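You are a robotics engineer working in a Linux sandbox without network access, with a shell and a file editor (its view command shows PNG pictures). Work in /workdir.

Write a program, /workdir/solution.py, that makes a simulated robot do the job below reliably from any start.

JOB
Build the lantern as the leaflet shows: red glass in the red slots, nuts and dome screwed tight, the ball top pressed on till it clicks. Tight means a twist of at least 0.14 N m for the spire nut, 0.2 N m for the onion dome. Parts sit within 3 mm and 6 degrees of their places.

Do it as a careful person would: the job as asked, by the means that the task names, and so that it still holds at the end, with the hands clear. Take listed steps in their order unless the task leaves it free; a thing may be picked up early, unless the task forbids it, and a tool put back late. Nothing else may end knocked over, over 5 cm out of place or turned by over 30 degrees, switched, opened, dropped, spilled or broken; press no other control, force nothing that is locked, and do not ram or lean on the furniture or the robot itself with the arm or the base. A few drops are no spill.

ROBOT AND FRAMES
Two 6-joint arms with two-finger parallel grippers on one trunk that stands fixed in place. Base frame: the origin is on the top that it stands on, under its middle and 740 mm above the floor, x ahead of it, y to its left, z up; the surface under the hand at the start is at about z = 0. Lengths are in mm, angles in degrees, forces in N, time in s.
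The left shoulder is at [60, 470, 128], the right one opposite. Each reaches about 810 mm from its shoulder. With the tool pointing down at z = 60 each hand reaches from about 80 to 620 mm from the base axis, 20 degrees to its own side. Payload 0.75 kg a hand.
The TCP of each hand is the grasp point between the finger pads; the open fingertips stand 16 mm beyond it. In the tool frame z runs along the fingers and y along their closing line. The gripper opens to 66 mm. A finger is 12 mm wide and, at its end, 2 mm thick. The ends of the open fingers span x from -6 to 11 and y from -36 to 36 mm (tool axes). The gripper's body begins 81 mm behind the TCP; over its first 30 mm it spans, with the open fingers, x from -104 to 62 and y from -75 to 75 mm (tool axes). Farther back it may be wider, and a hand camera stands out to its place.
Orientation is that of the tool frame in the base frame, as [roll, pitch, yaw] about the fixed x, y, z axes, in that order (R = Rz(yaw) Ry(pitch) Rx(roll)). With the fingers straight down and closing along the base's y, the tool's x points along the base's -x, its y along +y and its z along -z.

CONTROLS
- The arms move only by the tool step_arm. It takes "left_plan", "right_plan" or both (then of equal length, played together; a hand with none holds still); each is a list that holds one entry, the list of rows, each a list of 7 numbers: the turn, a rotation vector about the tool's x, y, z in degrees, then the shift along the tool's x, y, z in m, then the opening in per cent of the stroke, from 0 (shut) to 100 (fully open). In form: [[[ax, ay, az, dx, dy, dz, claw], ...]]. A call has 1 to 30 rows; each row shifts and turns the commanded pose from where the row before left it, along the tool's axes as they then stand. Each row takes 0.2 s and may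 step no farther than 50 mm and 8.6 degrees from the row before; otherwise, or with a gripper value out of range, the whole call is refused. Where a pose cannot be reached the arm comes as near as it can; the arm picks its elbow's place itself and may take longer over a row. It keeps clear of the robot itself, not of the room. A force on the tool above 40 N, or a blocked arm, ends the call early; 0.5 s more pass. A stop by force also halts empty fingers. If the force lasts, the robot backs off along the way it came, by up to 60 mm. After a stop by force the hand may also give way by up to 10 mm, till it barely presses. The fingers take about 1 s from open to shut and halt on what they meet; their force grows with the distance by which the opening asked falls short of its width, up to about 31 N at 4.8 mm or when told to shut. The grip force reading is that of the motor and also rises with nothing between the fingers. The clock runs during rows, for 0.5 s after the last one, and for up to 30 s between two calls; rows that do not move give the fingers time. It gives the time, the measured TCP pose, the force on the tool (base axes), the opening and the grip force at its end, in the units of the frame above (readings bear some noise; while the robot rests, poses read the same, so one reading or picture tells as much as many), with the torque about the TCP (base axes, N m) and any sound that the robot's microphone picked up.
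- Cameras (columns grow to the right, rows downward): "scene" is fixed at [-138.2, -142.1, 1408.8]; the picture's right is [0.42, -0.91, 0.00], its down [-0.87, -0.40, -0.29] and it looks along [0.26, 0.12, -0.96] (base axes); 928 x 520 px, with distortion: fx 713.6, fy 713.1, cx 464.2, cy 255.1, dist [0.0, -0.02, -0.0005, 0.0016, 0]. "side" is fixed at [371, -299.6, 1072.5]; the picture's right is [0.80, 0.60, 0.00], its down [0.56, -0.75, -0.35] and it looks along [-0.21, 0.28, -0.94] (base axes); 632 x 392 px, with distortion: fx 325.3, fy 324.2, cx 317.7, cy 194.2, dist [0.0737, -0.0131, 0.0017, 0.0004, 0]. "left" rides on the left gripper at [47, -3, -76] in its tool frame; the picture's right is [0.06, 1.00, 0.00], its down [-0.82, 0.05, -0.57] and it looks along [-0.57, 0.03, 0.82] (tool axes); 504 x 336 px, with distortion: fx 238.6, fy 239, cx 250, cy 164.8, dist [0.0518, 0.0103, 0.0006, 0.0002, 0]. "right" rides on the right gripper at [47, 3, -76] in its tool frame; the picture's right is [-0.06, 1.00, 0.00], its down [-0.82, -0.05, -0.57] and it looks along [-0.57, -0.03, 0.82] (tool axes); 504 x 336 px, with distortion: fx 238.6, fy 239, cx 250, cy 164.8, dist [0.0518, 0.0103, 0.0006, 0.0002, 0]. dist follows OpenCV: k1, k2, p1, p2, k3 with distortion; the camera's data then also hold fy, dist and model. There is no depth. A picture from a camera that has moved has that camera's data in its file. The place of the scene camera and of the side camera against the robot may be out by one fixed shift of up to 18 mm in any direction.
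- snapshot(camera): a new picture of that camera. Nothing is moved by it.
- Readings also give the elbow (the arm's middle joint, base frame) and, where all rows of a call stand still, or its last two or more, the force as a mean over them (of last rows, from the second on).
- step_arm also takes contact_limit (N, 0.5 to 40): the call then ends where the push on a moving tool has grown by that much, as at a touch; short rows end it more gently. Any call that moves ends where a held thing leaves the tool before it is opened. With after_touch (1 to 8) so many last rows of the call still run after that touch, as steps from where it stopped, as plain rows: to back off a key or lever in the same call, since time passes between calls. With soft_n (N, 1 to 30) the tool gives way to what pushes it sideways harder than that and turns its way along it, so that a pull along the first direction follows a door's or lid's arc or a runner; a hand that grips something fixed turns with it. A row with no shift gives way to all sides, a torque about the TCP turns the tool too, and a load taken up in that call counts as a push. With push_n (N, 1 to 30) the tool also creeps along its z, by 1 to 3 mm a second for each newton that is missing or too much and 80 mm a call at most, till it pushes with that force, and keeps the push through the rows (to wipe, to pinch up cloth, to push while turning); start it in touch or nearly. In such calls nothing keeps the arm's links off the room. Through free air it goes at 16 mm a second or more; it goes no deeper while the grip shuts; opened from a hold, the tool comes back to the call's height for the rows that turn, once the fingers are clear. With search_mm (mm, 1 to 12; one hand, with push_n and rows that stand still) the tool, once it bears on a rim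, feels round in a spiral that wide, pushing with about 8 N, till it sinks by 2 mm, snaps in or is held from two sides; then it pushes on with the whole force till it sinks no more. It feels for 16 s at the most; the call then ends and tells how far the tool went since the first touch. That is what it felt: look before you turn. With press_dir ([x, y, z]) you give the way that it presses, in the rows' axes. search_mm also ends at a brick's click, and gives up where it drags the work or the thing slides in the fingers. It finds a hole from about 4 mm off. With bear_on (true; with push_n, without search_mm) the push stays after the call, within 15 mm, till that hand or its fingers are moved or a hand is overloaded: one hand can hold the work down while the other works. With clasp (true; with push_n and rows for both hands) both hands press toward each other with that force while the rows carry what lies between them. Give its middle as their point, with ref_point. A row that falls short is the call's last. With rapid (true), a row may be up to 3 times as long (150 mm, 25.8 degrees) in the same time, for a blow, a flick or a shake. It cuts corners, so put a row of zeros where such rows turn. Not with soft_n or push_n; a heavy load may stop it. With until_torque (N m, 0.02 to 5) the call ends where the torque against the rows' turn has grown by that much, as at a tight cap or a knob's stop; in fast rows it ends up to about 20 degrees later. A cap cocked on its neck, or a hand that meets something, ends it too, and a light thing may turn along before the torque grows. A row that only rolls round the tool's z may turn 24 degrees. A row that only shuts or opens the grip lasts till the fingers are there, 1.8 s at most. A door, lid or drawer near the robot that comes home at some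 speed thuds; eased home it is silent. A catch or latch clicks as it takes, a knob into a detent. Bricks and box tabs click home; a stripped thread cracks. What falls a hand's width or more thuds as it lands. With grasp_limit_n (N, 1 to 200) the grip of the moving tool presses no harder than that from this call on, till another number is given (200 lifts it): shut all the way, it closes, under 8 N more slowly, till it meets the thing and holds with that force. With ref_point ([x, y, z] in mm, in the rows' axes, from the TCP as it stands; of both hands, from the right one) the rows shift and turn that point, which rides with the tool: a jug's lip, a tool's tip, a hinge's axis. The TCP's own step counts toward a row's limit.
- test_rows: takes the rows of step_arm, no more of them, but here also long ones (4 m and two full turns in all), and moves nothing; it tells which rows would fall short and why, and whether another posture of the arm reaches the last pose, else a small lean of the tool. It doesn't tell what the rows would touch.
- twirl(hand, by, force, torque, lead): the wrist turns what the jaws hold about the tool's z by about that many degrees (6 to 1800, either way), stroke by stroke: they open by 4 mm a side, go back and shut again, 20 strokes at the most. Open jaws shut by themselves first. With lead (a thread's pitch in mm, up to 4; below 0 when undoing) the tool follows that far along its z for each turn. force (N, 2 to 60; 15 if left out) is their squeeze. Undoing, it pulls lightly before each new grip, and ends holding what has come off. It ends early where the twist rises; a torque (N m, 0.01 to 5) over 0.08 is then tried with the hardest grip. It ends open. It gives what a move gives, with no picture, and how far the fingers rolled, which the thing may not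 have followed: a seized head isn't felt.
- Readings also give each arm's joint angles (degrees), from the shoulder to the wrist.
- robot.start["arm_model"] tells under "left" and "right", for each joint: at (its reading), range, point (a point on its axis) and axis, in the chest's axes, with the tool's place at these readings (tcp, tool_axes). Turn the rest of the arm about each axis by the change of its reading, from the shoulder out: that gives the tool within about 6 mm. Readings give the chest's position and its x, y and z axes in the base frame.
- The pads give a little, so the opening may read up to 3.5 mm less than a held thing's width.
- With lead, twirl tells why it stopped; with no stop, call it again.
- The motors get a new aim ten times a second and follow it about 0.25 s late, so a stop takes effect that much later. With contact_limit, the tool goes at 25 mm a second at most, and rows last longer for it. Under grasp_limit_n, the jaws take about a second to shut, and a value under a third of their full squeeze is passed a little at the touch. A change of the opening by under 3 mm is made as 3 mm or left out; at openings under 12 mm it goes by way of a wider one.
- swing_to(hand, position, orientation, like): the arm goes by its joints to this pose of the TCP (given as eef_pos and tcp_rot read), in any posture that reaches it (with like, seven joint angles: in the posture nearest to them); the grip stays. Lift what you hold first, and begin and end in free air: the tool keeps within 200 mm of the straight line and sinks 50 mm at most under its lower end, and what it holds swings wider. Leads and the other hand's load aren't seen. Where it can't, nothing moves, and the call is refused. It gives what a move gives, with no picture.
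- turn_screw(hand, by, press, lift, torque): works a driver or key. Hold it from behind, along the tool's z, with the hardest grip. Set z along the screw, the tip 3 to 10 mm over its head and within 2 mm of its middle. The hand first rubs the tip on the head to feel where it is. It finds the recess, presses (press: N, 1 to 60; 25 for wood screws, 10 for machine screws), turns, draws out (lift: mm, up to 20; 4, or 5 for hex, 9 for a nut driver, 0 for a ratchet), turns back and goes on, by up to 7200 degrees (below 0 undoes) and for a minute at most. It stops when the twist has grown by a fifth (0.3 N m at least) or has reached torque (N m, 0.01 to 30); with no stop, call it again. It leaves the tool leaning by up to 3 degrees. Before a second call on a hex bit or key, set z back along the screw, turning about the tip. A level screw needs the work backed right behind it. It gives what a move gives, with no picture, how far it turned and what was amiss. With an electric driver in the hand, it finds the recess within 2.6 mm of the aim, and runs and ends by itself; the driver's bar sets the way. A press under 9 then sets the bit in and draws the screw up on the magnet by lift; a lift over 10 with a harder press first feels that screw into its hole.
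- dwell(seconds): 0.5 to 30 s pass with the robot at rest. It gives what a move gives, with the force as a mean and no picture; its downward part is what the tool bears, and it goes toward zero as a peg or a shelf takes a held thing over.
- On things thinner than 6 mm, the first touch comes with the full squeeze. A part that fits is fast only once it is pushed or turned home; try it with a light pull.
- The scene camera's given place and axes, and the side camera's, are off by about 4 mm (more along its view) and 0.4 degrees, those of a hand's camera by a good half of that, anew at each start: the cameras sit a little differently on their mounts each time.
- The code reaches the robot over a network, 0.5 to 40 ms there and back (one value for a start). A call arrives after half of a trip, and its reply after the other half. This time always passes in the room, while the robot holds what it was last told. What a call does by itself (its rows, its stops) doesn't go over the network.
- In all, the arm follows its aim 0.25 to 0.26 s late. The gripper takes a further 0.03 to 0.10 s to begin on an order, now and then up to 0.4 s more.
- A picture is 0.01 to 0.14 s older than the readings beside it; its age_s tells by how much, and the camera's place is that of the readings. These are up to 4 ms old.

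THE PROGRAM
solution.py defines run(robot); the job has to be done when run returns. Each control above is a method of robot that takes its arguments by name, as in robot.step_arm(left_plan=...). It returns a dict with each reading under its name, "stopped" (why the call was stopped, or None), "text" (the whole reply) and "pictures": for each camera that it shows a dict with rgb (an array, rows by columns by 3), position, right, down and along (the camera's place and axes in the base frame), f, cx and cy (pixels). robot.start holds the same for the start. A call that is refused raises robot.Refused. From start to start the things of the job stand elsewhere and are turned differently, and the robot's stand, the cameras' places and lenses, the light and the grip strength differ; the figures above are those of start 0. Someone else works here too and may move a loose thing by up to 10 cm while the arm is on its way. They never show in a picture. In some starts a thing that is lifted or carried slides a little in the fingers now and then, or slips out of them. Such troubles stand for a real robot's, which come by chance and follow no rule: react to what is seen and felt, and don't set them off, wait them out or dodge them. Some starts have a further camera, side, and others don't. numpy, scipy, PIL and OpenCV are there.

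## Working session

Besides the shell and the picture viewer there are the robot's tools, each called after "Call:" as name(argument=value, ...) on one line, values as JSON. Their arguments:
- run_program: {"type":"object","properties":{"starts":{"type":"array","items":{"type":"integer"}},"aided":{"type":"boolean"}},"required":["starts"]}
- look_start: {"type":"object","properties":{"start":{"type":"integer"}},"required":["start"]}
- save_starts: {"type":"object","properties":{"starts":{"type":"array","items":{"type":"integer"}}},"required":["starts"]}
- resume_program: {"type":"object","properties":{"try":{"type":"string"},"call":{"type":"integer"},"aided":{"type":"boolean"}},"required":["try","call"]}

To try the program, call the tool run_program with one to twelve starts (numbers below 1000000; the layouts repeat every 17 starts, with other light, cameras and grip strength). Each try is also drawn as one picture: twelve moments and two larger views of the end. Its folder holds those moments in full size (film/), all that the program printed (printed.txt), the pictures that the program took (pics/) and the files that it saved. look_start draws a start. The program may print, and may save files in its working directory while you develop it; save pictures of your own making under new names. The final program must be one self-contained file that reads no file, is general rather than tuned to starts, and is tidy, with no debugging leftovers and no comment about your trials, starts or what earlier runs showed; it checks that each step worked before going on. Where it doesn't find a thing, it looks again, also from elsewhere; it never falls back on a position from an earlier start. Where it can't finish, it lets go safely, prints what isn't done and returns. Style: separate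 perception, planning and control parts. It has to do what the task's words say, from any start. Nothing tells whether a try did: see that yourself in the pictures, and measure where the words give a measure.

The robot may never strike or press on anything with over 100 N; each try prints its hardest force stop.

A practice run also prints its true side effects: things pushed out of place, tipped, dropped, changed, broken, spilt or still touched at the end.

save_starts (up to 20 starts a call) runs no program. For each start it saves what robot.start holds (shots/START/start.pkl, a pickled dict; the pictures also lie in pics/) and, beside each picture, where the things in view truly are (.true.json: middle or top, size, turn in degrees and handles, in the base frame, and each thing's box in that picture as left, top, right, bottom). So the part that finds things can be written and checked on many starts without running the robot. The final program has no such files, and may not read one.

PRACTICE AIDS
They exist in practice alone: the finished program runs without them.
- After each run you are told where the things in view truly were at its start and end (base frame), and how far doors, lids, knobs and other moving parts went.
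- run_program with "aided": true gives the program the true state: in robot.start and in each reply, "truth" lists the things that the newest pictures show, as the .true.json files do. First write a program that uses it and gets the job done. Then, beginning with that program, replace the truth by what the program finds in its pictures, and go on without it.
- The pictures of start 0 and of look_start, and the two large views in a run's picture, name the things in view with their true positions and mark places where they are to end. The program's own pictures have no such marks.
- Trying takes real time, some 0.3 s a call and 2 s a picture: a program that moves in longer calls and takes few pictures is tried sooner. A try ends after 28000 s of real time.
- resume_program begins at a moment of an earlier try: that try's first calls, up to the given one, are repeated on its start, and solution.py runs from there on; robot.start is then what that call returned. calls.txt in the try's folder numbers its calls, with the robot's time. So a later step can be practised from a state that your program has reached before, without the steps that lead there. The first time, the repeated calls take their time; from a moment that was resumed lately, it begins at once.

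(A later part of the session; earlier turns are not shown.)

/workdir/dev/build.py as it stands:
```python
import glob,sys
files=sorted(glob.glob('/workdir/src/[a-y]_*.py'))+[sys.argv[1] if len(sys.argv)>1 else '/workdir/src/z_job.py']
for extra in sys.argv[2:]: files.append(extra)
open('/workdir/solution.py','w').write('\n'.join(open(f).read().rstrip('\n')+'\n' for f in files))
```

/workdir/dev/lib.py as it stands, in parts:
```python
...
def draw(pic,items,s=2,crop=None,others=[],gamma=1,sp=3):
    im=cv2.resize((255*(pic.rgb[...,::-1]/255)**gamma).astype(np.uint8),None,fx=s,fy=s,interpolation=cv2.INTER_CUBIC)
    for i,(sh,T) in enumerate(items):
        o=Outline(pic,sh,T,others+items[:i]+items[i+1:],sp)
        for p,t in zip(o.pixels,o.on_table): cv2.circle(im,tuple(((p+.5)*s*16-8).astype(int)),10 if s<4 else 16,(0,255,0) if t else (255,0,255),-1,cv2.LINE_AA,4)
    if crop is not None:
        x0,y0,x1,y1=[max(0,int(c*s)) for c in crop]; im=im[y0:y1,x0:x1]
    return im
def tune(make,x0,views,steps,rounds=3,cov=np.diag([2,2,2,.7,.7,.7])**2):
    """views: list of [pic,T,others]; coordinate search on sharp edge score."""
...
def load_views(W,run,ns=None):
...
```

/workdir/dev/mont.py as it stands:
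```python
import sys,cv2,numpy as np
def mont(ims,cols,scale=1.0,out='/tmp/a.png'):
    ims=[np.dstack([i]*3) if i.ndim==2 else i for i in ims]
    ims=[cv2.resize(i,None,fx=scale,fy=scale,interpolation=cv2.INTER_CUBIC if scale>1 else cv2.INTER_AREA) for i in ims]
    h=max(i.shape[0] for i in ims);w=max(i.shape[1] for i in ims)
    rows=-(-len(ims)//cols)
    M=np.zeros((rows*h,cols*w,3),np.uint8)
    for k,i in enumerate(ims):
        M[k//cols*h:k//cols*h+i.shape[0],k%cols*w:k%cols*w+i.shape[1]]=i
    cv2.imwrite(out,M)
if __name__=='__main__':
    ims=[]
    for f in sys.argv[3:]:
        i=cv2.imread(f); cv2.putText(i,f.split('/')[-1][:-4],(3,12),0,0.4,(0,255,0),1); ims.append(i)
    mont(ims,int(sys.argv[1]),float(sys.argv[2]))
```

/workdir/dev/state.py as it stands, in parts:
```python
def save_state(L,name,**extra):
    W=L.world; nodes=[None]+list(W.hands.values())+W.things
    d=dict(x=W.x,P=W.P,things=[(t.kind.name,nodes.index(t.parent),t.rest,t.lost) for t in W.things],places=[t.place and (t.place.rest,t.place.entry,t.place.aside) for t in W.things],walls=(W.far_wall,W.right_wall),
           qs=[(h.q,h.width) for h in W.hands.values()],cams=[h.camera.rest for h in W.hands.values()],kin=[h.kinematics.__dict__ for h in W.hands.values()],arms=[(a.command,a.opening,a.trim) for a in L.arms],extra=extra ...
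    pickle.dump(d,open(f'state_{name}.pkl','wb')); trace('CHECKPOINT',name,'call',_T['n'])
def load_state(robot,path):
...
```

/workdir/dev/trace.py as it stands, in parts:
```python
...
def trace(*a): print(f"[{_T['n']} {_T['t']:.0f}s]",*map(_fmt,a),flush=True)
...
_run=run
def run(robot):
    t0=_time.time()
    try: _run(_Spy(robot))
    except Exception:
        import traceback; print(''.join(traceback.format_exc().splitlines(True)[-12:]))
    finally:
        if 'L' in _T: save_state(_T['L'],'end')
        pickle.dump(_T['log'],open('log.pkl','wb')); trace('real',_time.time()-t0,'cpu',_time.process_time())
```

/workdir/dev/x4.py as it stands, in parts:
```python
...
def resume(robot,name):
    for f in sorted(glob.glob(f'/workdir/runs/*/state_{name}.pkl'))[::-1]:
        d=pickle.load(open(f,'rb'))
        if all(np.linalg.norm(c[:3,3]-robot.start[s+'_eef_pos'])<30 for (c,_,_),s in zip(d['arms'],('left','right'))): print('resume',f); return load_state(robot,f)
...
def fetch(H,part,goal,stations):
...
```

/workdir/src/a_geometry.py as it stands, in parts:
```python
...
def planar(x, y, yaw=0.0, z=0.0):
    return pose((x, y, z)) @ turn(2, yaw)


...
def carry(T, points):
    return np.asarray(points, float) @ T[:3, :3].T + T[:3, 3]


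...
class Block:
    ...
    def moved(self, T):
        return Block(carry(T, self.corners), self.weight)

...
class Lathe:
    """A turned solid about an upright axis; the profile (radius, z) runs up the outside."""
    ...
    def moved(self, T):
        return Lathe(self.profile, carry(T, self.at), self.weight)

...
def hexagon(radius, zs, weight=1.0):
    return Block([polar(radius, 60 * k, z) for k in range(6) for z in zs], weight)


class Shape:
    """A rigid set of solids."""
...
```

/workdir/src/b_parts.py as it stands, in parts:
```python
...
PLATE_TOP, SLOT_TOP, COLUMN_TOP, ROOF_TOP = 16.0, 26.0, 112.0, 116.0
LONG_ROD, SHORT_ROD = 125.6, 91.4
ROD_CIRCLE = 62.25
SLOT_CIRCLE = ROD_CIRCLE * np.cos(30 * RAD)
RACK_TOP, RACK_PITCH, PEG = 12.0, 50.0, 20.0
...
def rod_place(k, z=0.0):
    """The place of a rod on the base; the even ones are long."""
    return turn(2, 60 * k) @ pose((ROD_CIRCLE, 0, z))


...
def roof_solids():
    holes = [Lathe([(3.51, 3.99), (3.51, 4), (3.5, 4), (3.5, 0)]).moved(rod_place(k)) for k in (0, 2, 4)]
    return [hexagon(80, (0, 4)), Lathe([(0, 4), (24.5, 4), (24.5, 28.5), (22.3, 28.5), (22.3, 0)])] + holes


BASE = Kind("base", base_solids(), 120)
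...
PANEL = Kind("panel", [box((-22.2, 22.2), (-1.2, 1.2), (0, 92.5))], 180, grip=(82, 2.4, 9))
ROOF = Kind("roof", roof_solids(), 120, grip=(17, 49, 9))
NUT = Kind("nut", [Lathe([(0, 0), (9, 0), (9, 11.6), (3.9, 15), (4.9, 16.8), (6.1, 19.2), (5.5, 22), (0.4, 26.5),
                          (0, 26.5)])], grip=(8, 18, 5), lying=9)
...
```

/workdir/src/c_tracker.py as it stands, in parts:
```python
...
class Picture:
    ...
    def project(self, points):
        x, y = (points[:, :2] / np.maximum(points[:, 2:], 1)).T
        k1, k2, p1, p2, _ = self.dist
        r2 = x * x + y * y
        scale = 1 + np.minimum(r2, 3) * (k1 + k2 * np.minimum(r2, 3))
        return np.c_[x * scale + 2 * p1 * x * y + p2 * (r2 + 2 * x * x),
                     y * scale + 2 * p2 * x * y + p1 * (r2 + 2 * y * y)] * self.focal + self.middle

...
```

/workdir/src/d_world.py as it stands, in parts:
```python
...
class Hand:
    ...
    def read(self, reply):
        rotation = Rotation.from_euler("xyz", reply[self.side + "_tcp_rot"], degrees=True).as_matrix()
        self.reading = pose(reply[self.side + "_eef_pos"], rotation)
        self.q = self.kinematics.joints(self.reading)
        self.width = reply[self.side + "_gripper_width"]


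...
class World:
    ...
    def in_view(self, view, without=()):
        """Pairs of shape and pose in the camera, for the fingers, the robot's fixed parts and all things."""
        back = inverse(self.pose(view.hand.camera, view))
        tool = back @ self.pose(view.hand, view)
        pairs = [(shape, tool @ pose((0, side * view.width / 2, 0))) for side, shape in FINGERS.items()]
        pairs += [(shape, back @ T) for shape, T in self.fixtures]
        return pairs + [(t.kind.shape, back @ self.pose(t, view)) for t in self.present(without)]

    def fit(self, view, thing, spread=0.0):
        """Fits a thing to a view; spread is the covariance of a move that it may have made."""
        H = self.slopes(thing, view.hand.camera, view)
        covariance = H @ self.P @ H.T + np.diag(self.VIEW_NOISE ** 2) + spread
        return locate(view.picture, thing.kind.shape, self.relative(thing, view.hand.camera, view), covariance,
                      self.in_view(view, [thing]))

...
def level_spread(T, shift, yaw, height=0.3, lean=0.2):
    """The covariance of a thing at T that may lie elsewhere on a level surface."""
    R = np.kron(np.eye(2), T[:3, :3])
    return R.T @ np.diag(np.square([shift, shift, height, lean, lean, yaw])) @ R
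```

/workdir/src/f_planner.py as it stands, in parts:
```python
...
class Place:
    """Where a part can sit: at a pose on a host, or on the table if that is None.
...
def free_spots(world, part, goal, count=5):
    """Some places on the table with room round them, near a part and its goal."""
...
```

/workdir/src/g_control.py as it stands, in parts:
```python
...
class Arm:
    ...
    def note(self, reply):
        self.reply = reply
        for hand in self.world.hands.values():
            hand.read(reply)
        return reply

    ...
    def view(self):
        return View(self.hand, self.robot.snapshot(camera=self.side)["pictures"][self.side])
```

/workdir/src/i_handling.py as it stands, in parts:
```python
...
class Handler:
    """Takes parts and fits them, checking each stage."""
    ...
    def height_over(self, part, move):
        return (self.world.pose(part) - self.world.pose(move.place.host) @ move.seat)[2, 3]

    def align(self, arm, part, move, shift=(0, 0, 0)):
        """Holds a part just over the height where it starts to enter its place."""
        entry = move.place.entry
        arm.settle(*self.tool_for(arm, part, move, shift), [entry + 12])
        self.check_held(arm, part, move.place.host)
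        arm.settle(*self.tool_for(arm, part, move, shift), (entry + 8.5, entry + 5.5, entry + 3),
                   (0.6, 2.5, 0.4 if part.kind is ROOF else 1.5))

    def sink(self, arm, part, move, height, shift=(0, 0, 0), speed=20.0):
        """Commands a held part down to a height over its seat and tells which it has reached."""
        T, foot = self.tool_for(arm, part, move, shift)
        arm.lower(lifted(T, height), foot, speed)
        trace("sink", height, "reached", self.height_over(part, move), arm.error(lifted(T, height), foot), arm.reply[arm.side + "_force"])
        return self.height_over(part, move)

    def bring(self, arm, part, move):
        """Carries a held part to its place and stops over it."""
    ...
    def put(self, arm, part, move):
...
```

```bash
cd /workdir && grep -E "move|gripped|sink|placed|held|not |stopped|REPLY" runs/009_start5/printed.txt | cut -c1-170 | head -70; python3 dev/mont.py 2 0.75 runs/009_start5/f0564_roof.jpg runs/009_start5/f0567_roof.jpg runs/009_start5/f0573_roof.jpg runs/009_start5/f0577_roof.jpg
```

```text
[307 0s] move panel left 1.64 tilt 20.00 direct True [226.83 -73.46  15.79]
[315 413s] gripped panel 1.30 23.00
[320 421s] held True 1.30 [-0.89  0.11  0.8   0.04  0.73  0.05] spread 1.59
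[323 423s] held True 1.30 [-1.79  0.23  1.76  0.11  1.64  0.09] spread 2.07
[331 430s] sink 4.00 reached 7.20 [ 0.82 -1.57  3.2  -0.39 -0.3  -0.  ] [1.6, -3.4, 5.8]
[332 430s] sink 0.00 reached 2.48 [ 0.57 -1.11  2.48 -0.39 -0.29 -0.02] [0.8, -2.5, 4.3]
[333 431s] sink -4 reached 1.32 [ 0.77 -2.15  5.32 -0.6  -0.52 -0.27] [1.3, -4.1, 7.0]
[336 434s] placed panel True [-0.36 -2.88  2.65 -2.05 -0.31  0.24]
[336 434s] move panel left 0.82 tilt 10.00 direct True [307.16 -26.12  15.88]
[344 443s] gripped panel 1.30 23.00
[349 450s] held True 1.30 [-0.92 -0.14  0.31 -0.08  0.73  0.12] spread 1.34
[352 452s] held True 1.30 [ 0.13 -0.16  0.21 -0.06  0.1   0.31] spread 1.88
[358 457s] sink 4.00 reached 6.51 [-0.47 -0.57  2.51 -0.31 -0.03  0.38] [0.3, 1.2, -2.2]
[359 458s] sink 0.00 reached 2.81 [-0.98 -0.38  2.81 -0.31 -0.03  0.46] [3.7, -6.6, 5.5]
[360 459s] sink -4 reached 0.50 [-1.25 -0.9   4.5  -0.4  -0.04 -0.05] [1.2, -2.5, 5.4]
[363 461s] placed panel True [ 0.54 -0.11  0.37  2.48  0.31 -0.49]
[363 461s] move panel left 0.97 tilt 0.00 direct True [226.3   19.98  15.72]
[372 472s] gripped panel 1.30 22.60
[377 480s] held True 1.30 [0.23 0.1  0.29 0.05 0.07 0.04] spread 0.92
[380 482s] held True 1.30 [0.13 0.11 0.83 0.06 0.24 0.11] spread 1.55
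[384 486s] sink 4.00 reached 5.41 [ 0.59 -0.23  1.41  0.05 -0.11  0.22] [0.5, -2.3, 6.0]
[385 487s] sink -4 reached 0.53 [ 1.29 -1.3   4.53 -0.25 -0.19  0.3 ] [2.7, -6.7, 14.4]
[388 489s] placed panel True [-0.63 -0.3   3.1   0.23 -0.03  0.37]
[388 489s] move panel left 0.75 tilt 0.00 direct False [199.49 -26.92  15.72]
[396 501s] gripped panel 1.70 22.60
[401 508s] held True 1.70 [ 0.31  0.09  0.27  0.05 -0.08  0.09] spread 0.91
[404 510s] held True 1.70 [-0.18  0.17  0.73  0.1   0.31  0.11] spread 1.56
[408 514s] sink 4.00 reached 3.52 [-0.39 -0.35 -0.48 -0.1  -0.11 -0.15] [1.0, -3.6, 4.9]
[409 515s] sink -4 reached 0.44 [ 0.29 -1.01  4.44 -0.4  -0.23 -0.18] [1.5, -10.3, 14.7]
[412 517s] placed panel True [ 0.12  1.7   0.2  -1.27  0.02  0.57]
[412 517s] move panel right 1.52 tilt 0.00 direct True [280.8  -72.82  15.86]
[421 532s] gripped panel 1.70 23.00
[426 540s] held True 1.70 [ 0.17  0.06 -0.11 -0.04 -1.21 -0.48] spread 0.94
[429 542s] held True 1.70 [ 0.66 -0.05  0.06 -0.11 -1.61 -0.49] spread 1.68
[434 547s] sink 4.00 reached 3.54 [-0.46 -0.18 -0.46 -0.04 -0.07  0.17] [0.7, 0.3, 4.6]
[435 548s] sink -4 reached 0.57 [-1.31  1.45  4.57  0.16  0.17  0.05] [4.4, 8.0, 18.0]
[438 550s] placed panel True [-0.05 -0.52 -1.12 -0.58 -0.05 -1.05]
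[438 550s] move panel left 1.22 tilt 0.00 direct True [198.97 -27.1   15.72]
[447 562s] gripped panel 1.70 22.90
[452 570s] held True 1.70 [0.06 0.19 0.34 0.11 0.09 0.06] spread 0.90
[455 572s] held True 1.70 [-0.24  0.23  0.73  0.13  0.36  0.13] spread 1.57
[461 577s] sink 4.00 reached 3.18 [-0.77  0.09 -0.82 -0.07 -0.07  0.21] [0.8, -3.9, 5.9]
[462 578s] sink -4 reached 0.80 [-0.31 -0.02  4.8  -0.47 -0.1   0.18] [0.6, -6.0, 14.8]
[465 581s] placed panel True [ 0.51 -0.39 -0.22 -0.13  0.38 -0.09]
[465 581s] move panel left 0.90 tilt 0.00 direct True [279.97  20.56  15.84]
[473 591s] gripped panel 1.70 23.40
[478 598s] held True 1.70 [ 0.44 -0.02  0.27 -0.02 -0.07  0.17] spread 0.90
[481 600s] held True 1.70 [-0.2   0.    0.44 -0.01  0.36  0.18] spread 1.55
[488 606s] sink 4.00 reached 5.95 [-0.07 -0.78  1.95  0.09  0.02  0.45] [2.4, -2.7, 5.4]
[489 606s] sink -4 reached 0.56 [-0.69 -1.98  4.56 -0.09 -0.11  0.32] [5.6, -12.1, 15.9]
[492 609s] placed panel True [ 0.68  0.76 -0.59 -1.77  0.46 -0.11]
[492 609s] move roof right 1.43 tilt 0.00 direct True [253.14 -26.41 111.83]
[501 623s] gripped roof 55.80 22.90
[501 623s] the roof is not in the right hand
[508 632s] move roof right 0.93 tilt 0.00 direct True [253.19 -26.31 111.81]
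[516 642s] gripped roof 55.40 22.80
[516 642s] the roof is not in the right hand
[523 651s] move roof right 0.93 tilt 0.00 direct True [253.24 -26.24 111.79]
[525 655s] the roof is not where it was
[562 699s] move roof right 1.02 tilt 0.00 direct True [253.32 -26.14 111.8 ]
[570 710s] gripped roof 55.80 22.80
[570 710s] the roof is not in the right hand
    arm,move=fetch(H,roof,goal,lambda:free_spots(W,roof,goal)); H.put(arm,roof,move)
TypeError: cannot unpack non-iterable NoneType object
```

View /tmp/a.png

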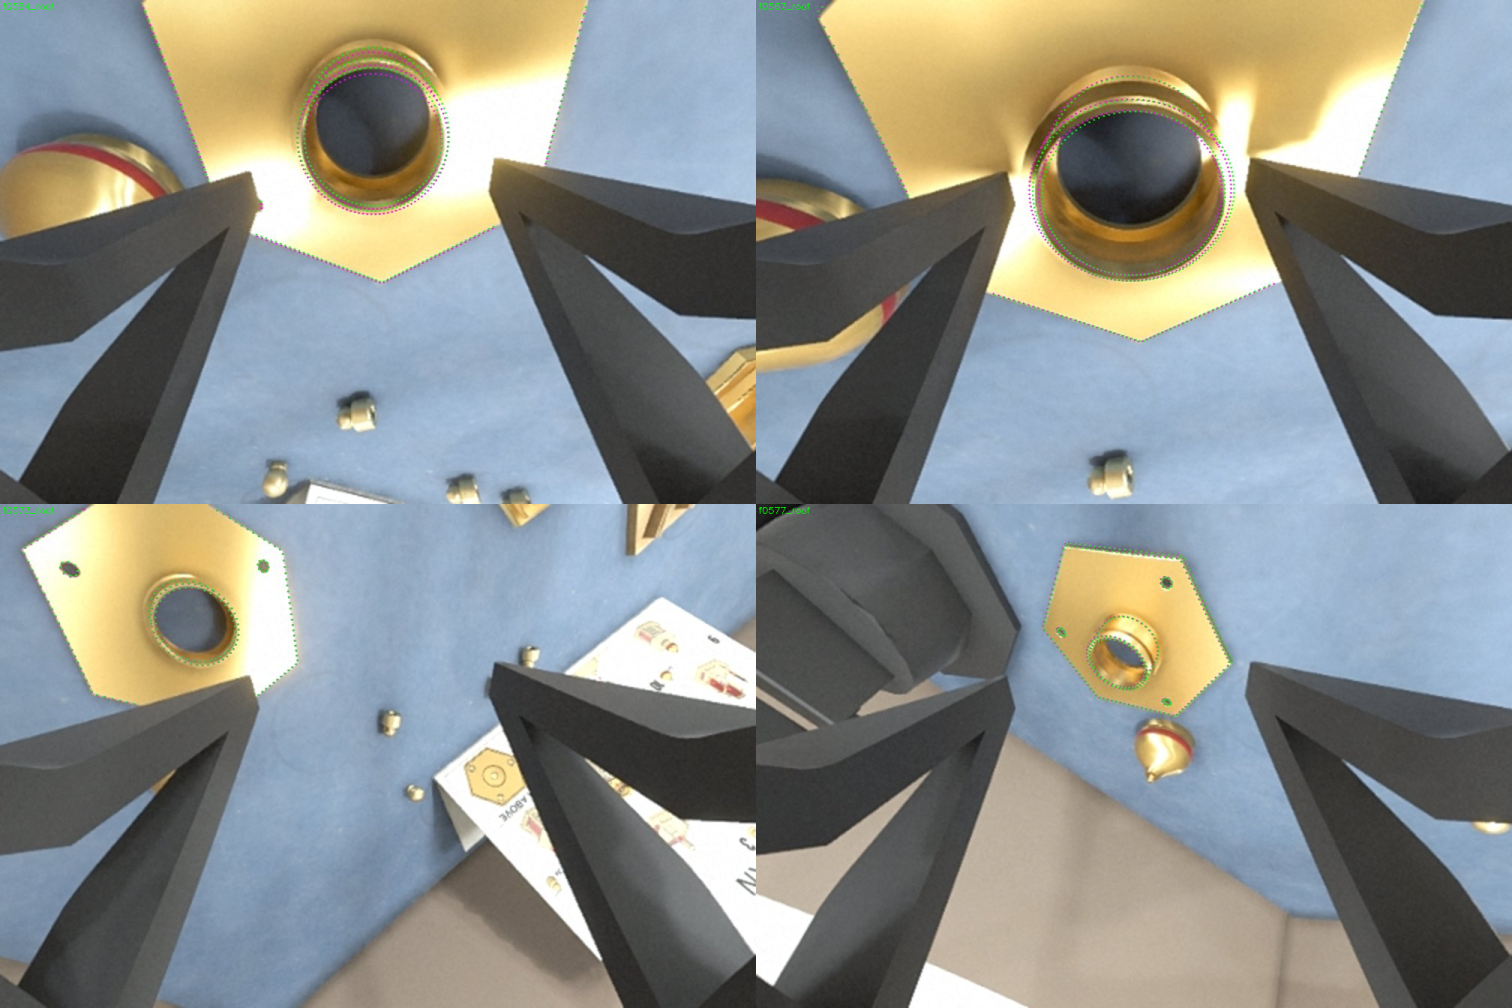

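```bash
cd /workdir/dev && export OMP_NUM_THREADS=1 OPENBLAS_NUM_THREADS=1 && cat > t23.py <<'E'
from lib import *
L,ex=load_state(None,'/workdir/runs/009_start5/state_end.pkl'); W=L.world
V=load_views(W,'009_start5'); roof=[t for t in W.things if t.kind is ROOF][0]
ims=[]
for n in (535,537,554,556,575,577,564,567):
    v=V[n]; f=W.fit(v,roof,level_spread(np.eye(4),2,1)); T=f.T
    c=v.picture.project(carry(T,(0,0,14))[None])[0]; r=45*238/np.linalg.norm(T[:3,3]); s=int(190/r)+1
    im=draw(v.picture,[(ROOF.shape,T)],s,(c[0]-r,c[1]-r,c[0]+r,c[1]+r),gamma=1.3,sp=5); ims.append(cv2.resize(im,(380,380)))
mont(ims,4)
E
python3 t23.py; ls ../runs/009_start5/film
```

```text
00_405s.png
01_427s.png
02_449s.png
03_478s.png
04_506s.png
05_534s.png
06_563s.png
07_596s.png
08_629s.png
09_664s.png
10_704s.png
11_719s.pngTraceback (most recent call last):
  File "/workdir/dev/t23.py", line 3, in <module>
    V=load_views(W,'009_start5'); roof=[t for t in W.things if t.kind is ROOF][0]
  File "/workdir/dev/lib.py", line 86, in load_views
    v=View(W.hands[h],loadpic(f)); v.n=n; v.width=log[max(k for k in log if k<=n)][h+'_gripper_width']; V[n]=v
                                                      ~~~^^^^^^^^^^^^^^^^^^^^^^^^
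ValueError: max() iterable argument is empty
```

View /tmp/a.png

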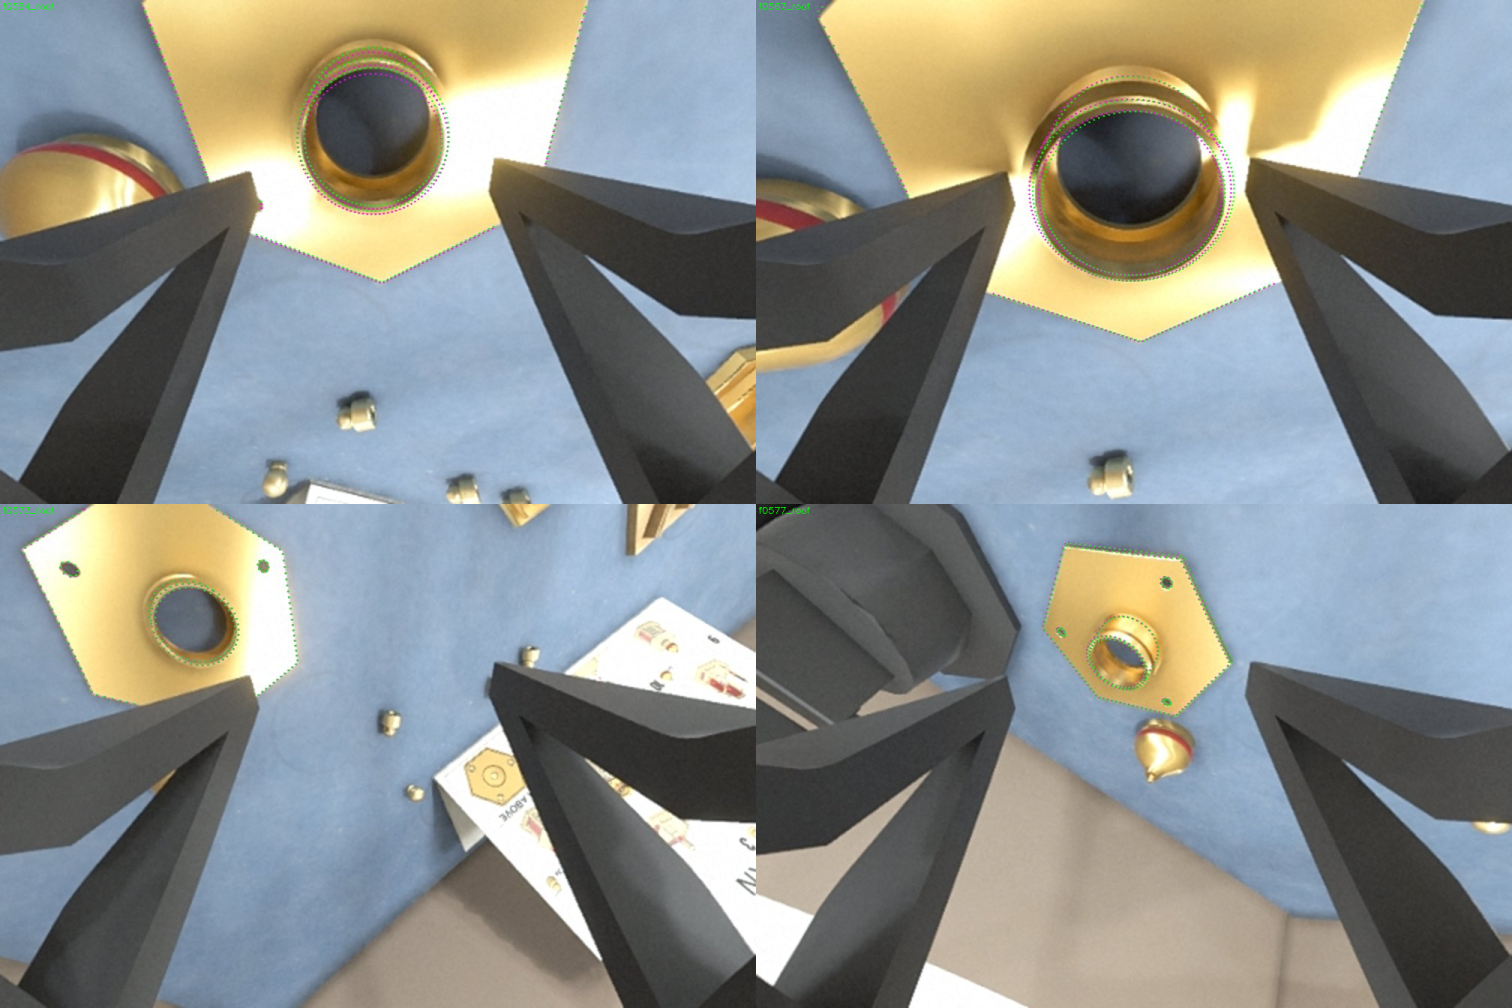

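```bash
cd /workdir/dev && export OMP_NUM_THREADS=1 OPENBLAS_NUM_THREADS=1 && sed -i "s/V=load_views(W,'009_start5')/V=load_views(W,'009_start5',range(500,600))/" t23.py && rm /tmp/a.png && python3 t23.py
```

```text
(no output)
```

View /tmp/a.png

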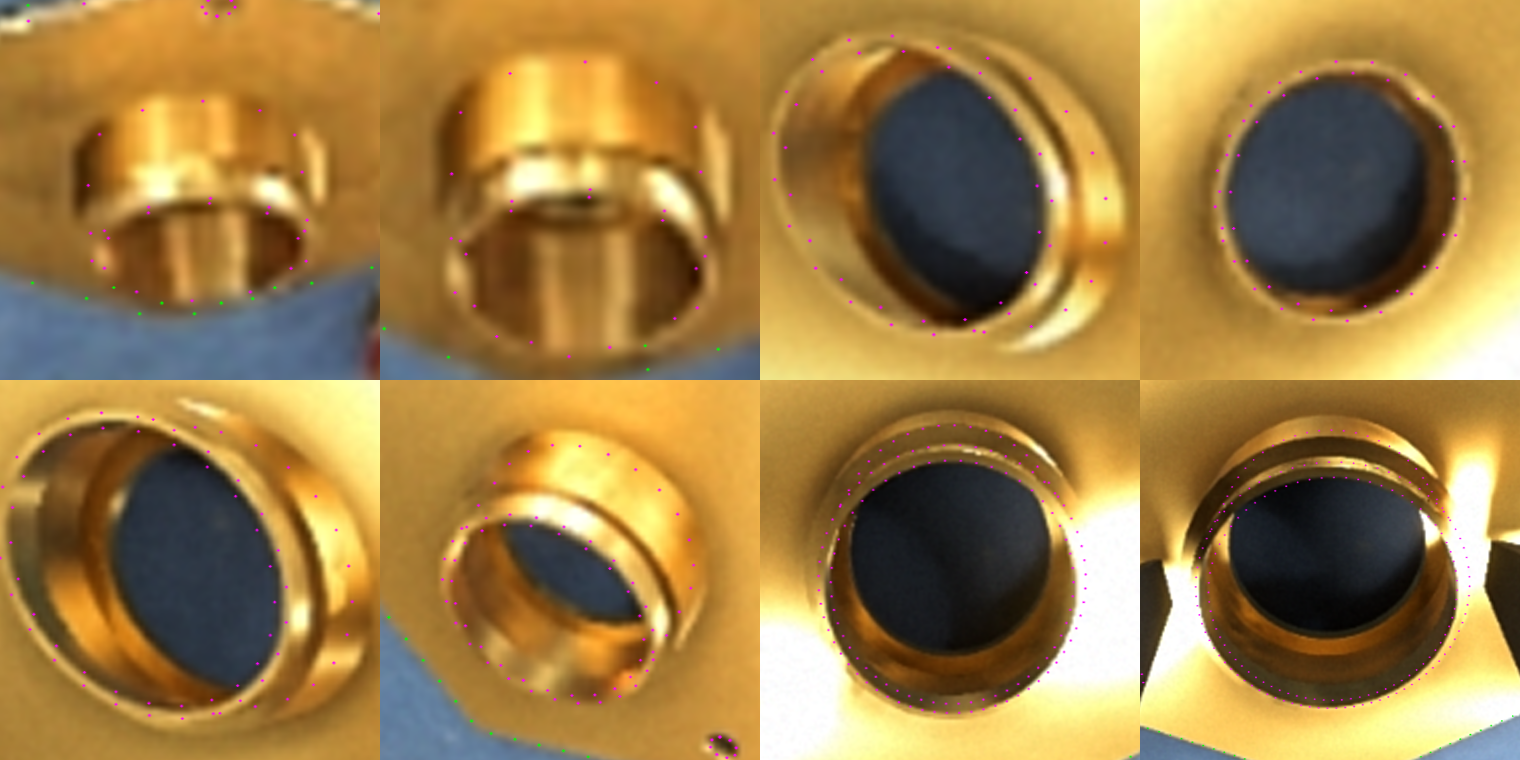

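```bash
cd /workdir/dev && export OMP_NUM_THREADS=1 OPENBLAS_NUM_THREADS=1 && cat > t23.py <<'E'
from lib import *
L,ex=load_state(None,'/workdir/runs/009_start5/state_end.pkl'); W=L.world
V=load_views(W,'009_start5',range(500,600)); roof=[t for t in W.things if t.kind is ROOF][0]
def make(R1,H1,R2,H2,Ri,Rp):
    holes=[Lathe([(3.51, 3.99), (3.51, 4), (3.5, 4), (3.5, 0)]).moved(rod_place(k)) for k in (0, 2, 4)]
    return Shape([hexagon(Rp,(0,4)),Lathe([(0,4),(R1,4),(R1,H1),(R2,H1),(R2,H2),(Ri,H2),(Ri,0)])]+holes)
vs=[]
for n in (535,537,554,556,575,577,564,567):
    v=V[n]; f=W.fit(v,roof,level_spread(np.eye(4),2,1)); vs.append([v.picture,f.T,W.in_view(v,[roof])])
x=tune(make,dict(R1=28,H1=20,R2=24.5,H2=28.5,Ri=22.3,Rp=80),vs,dict(R1=.7,H1=1.5,R2=.6,H2=1,Ri=.6,Rp=.3),rounds=4)
ims=[]
for p,T,o in vs:
    c=p.project(carry(T,(0,0,14))[None])[0]; r=45*238/np.linalg.norm(T[:3,3]); s=int(190/r)+1
    im=draw(p,[(make(**x),T)],s,(c[0]-r,c[1]-r,c[0]+r,c[1]+r),gamma=1.3,sp=4); ims.append(cv2.resize(im,(380,380)))
mont(ims[1:3]+ims[-2:],4)
E
python3 t23.py
```

```text
{'R1': 27.51, 'H1': 20.48, 'R2': 23.9, 'H2': 28.31, 'Ri': 22.9, 'Rp': 80.3} 0.755
{'R1': 27.01, 'H1': 21.06, 'R2': 23.74, 'H2': 29.02, 'Ri': 23.25, 'Rp': 80.51} 0.769
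{'R1': 27.37, 'H1': 20.5, 'R2': 23.43, 'H2': 29.27, 'Ri': 23.18, 'Rp': 80.36} 0.807
{'R1': 27.56, 'H1': 21.05, 'R2': 23.28, 'H2': 29.27, 'Ri': 23.11, 'Rp': 80.25} 0.815
```

View /tmp/a.png

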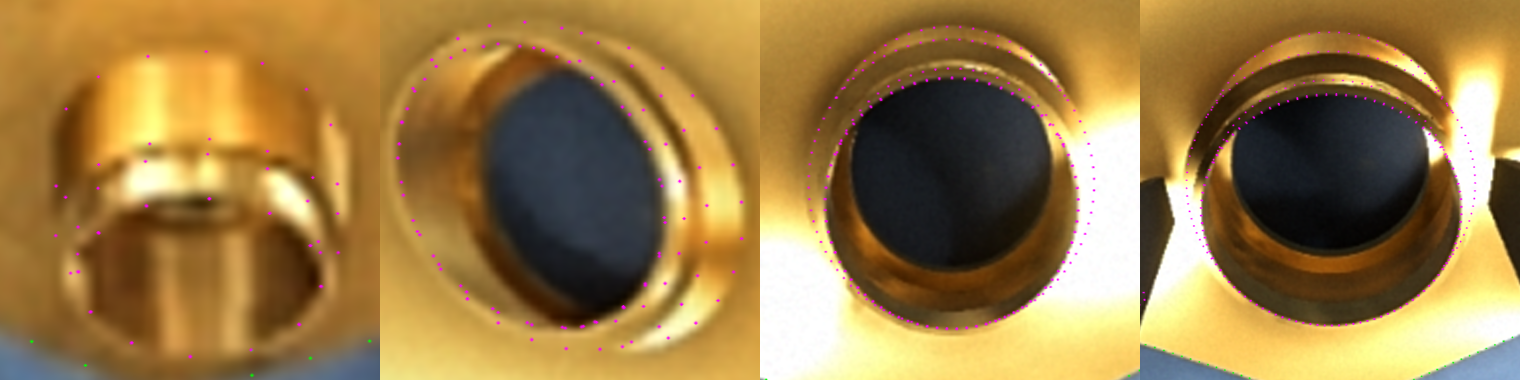

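```bash
cd /workdir && python3 - <<'E'
f='src/b_parts.py'; s=open(f).read()
s=s.replace('''    return [hexagon(80, (0, 4)), Lathe([(0, 4), (24.5, 4), (24.5, 28.5), (22.3, 28.5), (22.3, 0)])] + holes''',
'''    return [hexagon(80.2, (0, 4)), Lathe([(0, 4), (27.8, 4), (27.8, DRUM_TOP), (0, DRUM_TOP)]),
            Lathe([(25.3, DRUM_TOP), (25.3, NECK_TOP), (0, NECK_TOP)], weight=0),
            Lathe([(23.11, NECK_TOP - 0.01), (23.11, NECK_TOP), (23.1, NECK_TOP), (23.1, 0)])] + holes''')
s=s.replace("LONG_ROD, SHORT_ROD = 125.6, 91.4\n","LONG_ROD, SHORT_ROD = 125.6, 91.4\nDRUM_TOP, NECK_TOP = 20.4, 29.4\n")
s=s.replace("grip=(17, 49, 9)","grip=(13, 56.4, 7)")
open(f,'w').write(s)
s=open('dev/x4.py').read()
open('dev/xc.py','w').write(s[:s.index('def run(robot)')])
open('dev/x5.py','w').write(s[:s.index('def run(robot)')]+'''def run(robot):
    L,ex=resume(robot,'panels'); W=L.world; H=Handler(L)
    of=lambda k:[t for t in W.things if t.kind is k]
    base=of(BASE)[0]
    roof=of(ROOF)[0]; goal=Place(base,planar(0,0,0,COLUMN_TOP),LONG_ROD-COLUMN_TOP)
    arm,move=fetch(H,roof,goal,lambda:free_spots(W,roof,goal)); H.put(arm,roof,move)
    save_state(L,'roof',**ex)
    nut=of(NUT)[0]; goal=Place(base,rod_place(0,ROOF_TOP),LONG_ROD-ROOF_TOP)
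    arm,move=fetch(H,nut,goal,lambda:free_spots(W,nut,goal)); H.bring(arm,nut,move); H.align(arm,nut,move)
    save_state(L,'aligned',seat=move.seat,**ex)
    for h in (8,5,2): H.sink(arm,nut,move,h)
    arm.view()
    r=arm.note(robot.twirl(hand=arm.side,by=1800,lead=0.8,torque=0.2)); trace(H.height_over(nut,move),arm.hand.width,arm.hand.q)
    arm.view()
''')
E
python3 dev/build.py dev/x5.py dev/state.py dev/trace.py; grep CHECK runs/009_start5/printed.txt; sed -n '490,494p' runs/009_start5/calls.txt | cut -c1-100
```

```text
[492 609s] CHECKPOINT panels call 492
[577 719s] CHECKPOINT end call 577
490 607.5 s step_arm
491 608.9 s step_arm
492 608.9 s snapshot
493 613.9 s step_arm
494 616.6 s step_arm
```

Call:
resume_program(try="009_start5", call=492, aided=true)

```text
start 5: the program ran to its end; ended at 715 s after 65 calls; force stops 0; side effects: ln nut2 is still touched; picture: runs/010_start5/film.png
truly, at the start (base frame, mm): lantern base middle [247.0, -27.0, 63.0], turned -89.0 degrees; candle socket middle [512.0, -415.0, 14.0], turned 11.0 degrees; short candle middle [388.0, -121.0, 29.0], turned -100.0 degrees; lantern column middle [130.0, 351.0, 60.0], turned -62.0 degrees; pierced brass panel middle [373.0, 370.0, 59.0], turned -24.0 degrees; lantern column middle [153.0, 307.0, 60.0], turned -62.0 degrees; red glass panel middle [388.0, 221.0, 59.0], turned -24.0 degrees; lantern column middle [176.0, 263.0, 60.0], turned -62.0 degrees; pierced brass panel middle [378.0, 320.0, 59.0], turned -24.0 degrees; lantern column middle [199.0, 219.0, 60.0], turned -62.0 degrees; red glass panel middle [394.0, 171.0, 59.0], turned -24.0 degrees; lantern column middle [223.0, 174.0, 60.0], turned -62.0 degrees; pierced brass panel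 middle [383.0, 270.0, 59.0], turned -24.0 degrees; lantern column middle [246.0, 130.0, 60.0], turned -62.0 degrees; red glass panel middle [399.0, 121.0, 59.0], turned -24.0 degrees; lantern roof middle [261.0, -277.0, 14.0], turned -84.0 degrees
truly, at the end (base frame, mm): lantern base middle [247.0, -27.0, 63.0], turned -89.0 degrees; candle socket middle [247.0, -26.0, 30.0], turned 175.0 degrees; short candle middle [247.0, -26.0, 57.0], turned -76.0 degrees; lantern column middle [247.0, 35.0, 64.0], turned -12.0 degrees; pierced brass panel middle [272.0, 19.0, 63.0], turned -29.0 degrees; lantern column middle [193.0, 4.0, 64.0], turned -74.0 degrees; red glass panel middle [221.0, 20.0, 63.0], turned -149.0 degrees; lantern column middle [300.0, 5.0, 64.0], turned -59.0 degrees; pierced brass panel middle [193.0, -26.0, 63.0], turned -90.0 degrees; lantern column middle [194.0, -58.0, 64.0], turned -74.0 degrees; red glass panel middle [303.0, -26.0, 63.0], turned -89.0 degrees; lantern column middle [301.0, -57.0, 64.0], turned -76.0 degrees; pierced brass panel middle [273.0, -73.0, 63.0], turned -149.0 degrees; lantern column middle [247.0, -88.0, 64.0], turned -73.0 degrees; red glass panel middle [219.0, -76.0, 63.0], turned -29.0 degrees; lantern roof middle [247.0, -26.0, 126.0], turned -89.0 degrees
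  0.   -0.42  0.08] [1.6, 4.8, 14.3]
[532 662s] fit 532 nut match 0.63 n 79 cost 3.34 d [ 1.81  1.16  0.58 -0.03  0.21 -0.01]
[532 662s] placed nut True [ 1.79  1.15  0.26 -0.03  0.18 -0.  ]
[532 662s] move nut right 3.23 tilt 0.00 direct True [252.62  35.99 115.71]
[534 666s] fit 534 nut match 0.57 n 78 cost 6.00 d [-0.54 -0.15  0.94 -0.37  0.05  0.04]
[535 668s] settle 18 [ 0.92 -0.01  0.25  0.27  0.15 -0.24] [0. 0. 0. 0. 0. 0.]
[536 669s] settle 8 [ 1.02 -1.05 -0.38  0.26 -0.28 -0.06] [-0.64  0.   -0.13 -0.08 -0.05  0.14]
[537 669s] fit 537 nut match 0.65 n 104 cost 20.02 d [ 0.94 -0.94  1.86  0.09 -0.06 -0.01]
[538 670s] settle 4 [ 0.42 -1.26 -0.06  0.31 -0.19 -0.06] [-0.64  0.   -0.13 -0.08 -0.05  0.14]
[539 671s] settle 0.50 [-0.23 -0.44 -0.12 -0.26 -0.19  0.44] [-0.93  0.88 -0.1  -0.17  0.01  0.18]
[540 672s] gripped nut 18.20 23.10
[541 673s] lifted 18.20 [ 395.13 -202.79   23.96]
[543 678s] settle 21.60 [ 1.14 -0.71 -1.98 -0.25 -0.05  0.1 ] [0. 0. 0. 0. 0. 0.]
[544 678s] fit 544 base None
[544 678s] fit 544 roof match 0.82 n 208 cost 5.21 d [ 0.21  0.01 -0.8  -0.03  0.15 -0.1 ]
[544 678s] fit 544 nut match 0.61 n 101 cost 3.66 d [ 0.79 -1.15  4.55  3.    2.41 -0.01] LOOSE
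[544 678s] held True 18.20 [ 0.85 -1.06  4.52  2.99  2.42 -0.01] spread 0.56
[545 679s] settle 18.10 [-1.11 -0.91 -0.38  0.21  0.05  0.17] [0. 0. 0. 0. 0. 0.]
[546 680s] settle 15.10 [-0.36 -0.24  0.33  0.13  0.32  0.15] [ 0.78  0.64  0.19 -0.06 -0.02 -0.1 ]
[547 681s] settle 12.60 [-0.6   0.15 -0.86  0.3   0.01  0.05] [ 1.03  0.81  0.03 -0.1  -0.11 -0.19]
[548 681s] settle 12.20 [-0.6   0.25 -0.36  0.3   0.01  0.05] [ 1.45  0.7   0.46 -0.19 -0.11 -0.22]
[549 682s] settle 11.80 [-0.6   0.25  0.04  0.3   0.01  0.05] [ 1.87  0.53  0.64 -0.28 -0.12 -0.25]
[550 683s] settle 11.40 [-0.6   0.25  0.44  0.3   0.01  0.05] [ 2.28  0.35  0.62 -0.37 -0.12 -0.28]
[551 684s] settle 11.00 [-0.61  0.22  0.83  0.21  0.06  0.05] [ 2.7   0.18  0.4  -0.46 -0.12 -0.3 ]
[551 684s] CHECKPOINT aligned call 551
[552 684s] sink 8 reached 11.83 [-0.61  0.22  3.83  0.21  0.06  0.05] [7.8, 29.8, 12.0]
[553 685s] sink 5 reached 11.74 [-0.55  0.19  6.74  0.42 -0.18  0.05] [9.1, 31.2, 11.7]
[554 686s] sink 2 reached 11.76 [-0.51  0.2   9.76  0.77 -0.37  0.03] [8.3, 29.2, 12.8]
[556 714s] REPLY twirl fingers rolled: 143.0 | strokes: 5 | stopped: the arm has no room for the strokes
[556 714s] 9.97 18.20 [ 69.31  54.3   29.64  -0.05  99.17 175.41]
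[557 714s] CHECKPOINT end call 557
[557 714s] real 190.20 cpu 9.21
```

```bash
cd /workdir && grep -E "move|gripped|sink|placed|held|not |stopped|REPLY|fit" runs/010_start5/printed.txt | cut -c1-170 | head -34; ls runs/010_start5/*.jpg runs/010_start5/pics | tail -42 | tr '\n' ' '; python3 dev/mont.py 3 0.5 runs/010_start5/f05{1,2,3,4}*_nut.jpg
```

```text
[492 0s] move roof right 1.43 tilt 0.00 direct True [253.14 -26.41 111.83]
[495 616s] fit 495 roof match 0.84 n 426 cost 4.35 d [-0.87  0.51 -0.52 -0.29 -0.13 -0.26]
[498 619s] fit 498 roof match 0.84 n 528 cost 1.25 d [-0.17  0.02 -0.33 -0.15 -0.13 -0.29]
[501 622s] gripped roof 55.40 23.00
[505 628s] fit 505 base None
[505 628s] fit 505 roof match 0.83 n 526 cost 0.76 d [-0.09  0.35 -0.13 -0.2   0.    0.34]
[505 628s] held True 55.40 [-0.12  0.28 -0.12 -0.2  -0.    0.34] spread 0.31
[509 631s] sink 7.60 reached 5.71 [-0.58 -0.21 -1.89 -0.12  0.29  0.05] [1.7, 4.4, 0.3]
[510 632s] sink -4 reached -0.89 [-0.21  0.12  3.11  0.16  0.15  0.03] [6.3, 12.0, 14.2]
[513 635s] fit 513 roof match 0.85 n 424 cost 0.35 d [ 0.05 -0.04 -0.54 -0.26 -0.19 -0.04]
[513 635s] placed roof True [ 0.05 -0.04 -0.52 -0.26 -0.19 -0.04]
[513 635s] move nut right 1.72 tilt -42.00 direct False [ 395.   -200.      0.31]
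[515 644s] fit 515 nut match 0.55 n 78 cost 7.10 d [-0.87  0.54  0.07 -1.   -0.17  0.  ]
[518 647s] fit 518 nut match 0.71 n 105 cost 23.95 d [-1.57 -0.27  4.68  2.19  0.05  0.  ] LOOSE
[521 650s] gripped nut 18.20 23.00
[525 657s] fit 525 nut match 0.64 n 101 cost 2.31 d [-1.17 -0.29 -0.15  0.06  0.42  0.01]
[525 657s] held True 18.20 [-1.09 -0.19 -0.12  0.05  0.42  0.02] spread 0.50
[529 660s] sink -2 reached 4.92 [ 0.36 -0.34  6.92  0.   -0.42  0.08] [1.6, 4.8, 14.3]
[532 662s] fit 532 nut match 0.63 n 79 cost 3.34 d [ 1.81  1.16  0.58 -0.03  0.21 -0.01]
[532 662s] placed nut True [ 1.79  1.15  0.26 -0.03  0.18 -0.  ]
[532 662s] move nut right 3.23 tilt 0.00 direct True [252.62  35.99 115.71]
[534 666s] fit 534 nut match 0.57 n 78 cost 6.00 d [-0.54 -0.15  0.94 -0.37  0.05  0.04]
[537 669s] fit 537 nut match 0.65 n 104 cost 20.02 d [ 0.94 -0.94  1.86  0.09 -0.06 -0.01]
[540 672s] gripped nut 18.20 23.10
[544 678s] fit 544 base None
[544 678s] fit 544 roof match 0.82 n 208 cost 5.21 d [ 0.21  0.01 -0.8  -0.03  0.15 -0.1 ]
[544 678s] fit 544 nut match 0.61 n 101 cost 3.66 d [ 0.79 -1.15  4.55  3.    2.41 -0.01] LOOSE
[544 678s] held True 18.20 [ 0.85 -1.06  4.52  2.99  2.42 -0.01] spread 0.56
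[552 684s] sink 8 reached 11.83 [-0.61  0.22  3.83  0.21  0.06  0.05] [7.8, 29.8, 12.0]
[553 685s] sink 5 reached 11.74 [-0.55  0.19  6.74  0.42 -0.18  0.05] [9.1, 31.2, 11.7]
[554 686s] sink 2 reached 11.76 [-0.51  0.2   9.76  0.77 -0.37  0.03] [8.3, 29.2, 12.8]
[556 714s] REPLY twirl fingers rolled: 143.0 | strokes: 5 | stopped: the arm has no room for the strokes
runs/010_start5/f0505_base.jpg runs/010_start5/f0505_roof.jpg runs/010_start5/f0513_roof.jpg runs/010_start5/f0515_nut.jpg runs/010_start5/f0518_nut.jpg runs/010_start5/f0525_nut.jpg runs/010_start5/f0532_nut.jpg runs/010_start5/f0534_nut.jpg runs/010_start5/f0537_nut.jpg runs/010_start5/f0544_base.jpg runs/010_start5/f0544_nut.jpg runs/010_start5/f0544_roof.jpg  runs/010_start5/pics: 539_left.json 539_left.png 542_right.json 542_right.png 545_right.json 545_right.png 553_right.json 553_right.png 561_right.json 561_right.png 563_right.json 563_right.png 566_right.json 566_right.png 573_right.json 573_right.png 581_right.json 581_right.png 583_right.json 583_right.png 586_right.json 586_right.png 593_right.json 593_right.png 604_right.json 604_right.png 607_right.json 607_right.png 
```

View /workdir/runs/010_start5/film.png

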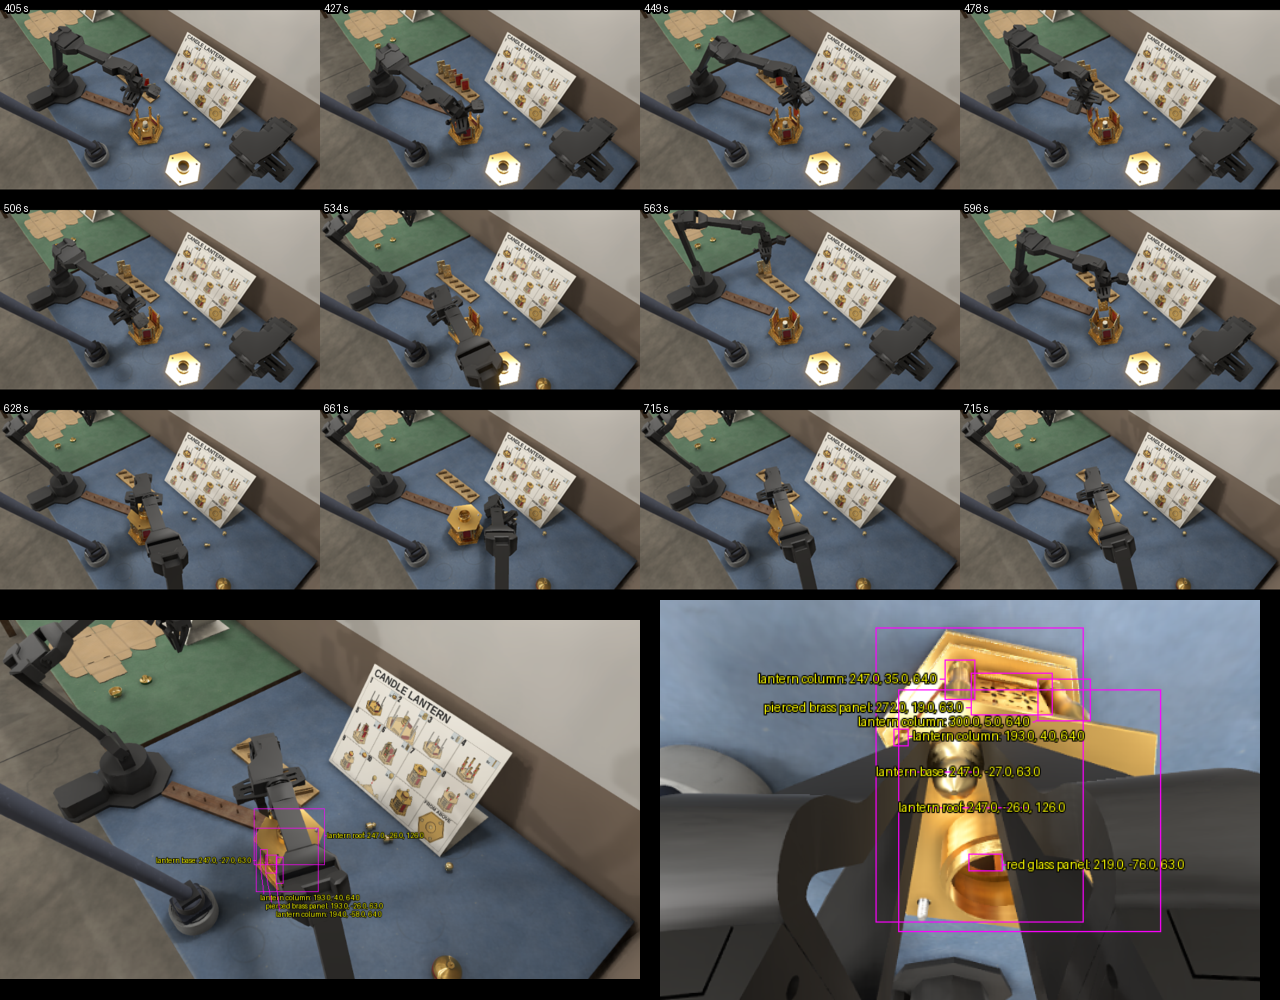

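```bash
cd /workdir/dev && export OMP_NUM_THREADS=1 OPENBLAS_NUM_THREADS=1 && python3 - <<'E'
import cv2,numpy as np
from mont import mont
ims=[]
for n in (515,518,525,532,534,537,544):
    im=cv2.imread(f'../runs/010_start5/f0{n}_nut.jpg'); m=(im[...,1]>200)&(im[...,0]<80)&(im[...,2]<80); y,x=[int(np.median(a)) for a in np.nonzero(m)]
    ims.append(cv2.resize(im[y-65:y+65,x-65:x+65],(380,380),interpolation=cv2.INTER_CUBIC))
im=cv2.imread('../runs/010_start5/pics/604_right.png'); ims.append(cv2.resize(im[y//2-33:y//2+33,x//2-33:x//2+33],(380,380),interpolation=cv2.INTER_CUBIC))
mont(ims,4)
E
```

```text
Traceback (most recent call last):
  File "<stdin>", line 6, in <module>
cv2.error: OpenCV(4.12.0) /io/opencv/modules/imgproc/src/resize.cpp:4208: error: (-215:Assertion failed) !ssize.empty() in function 'resize'
```

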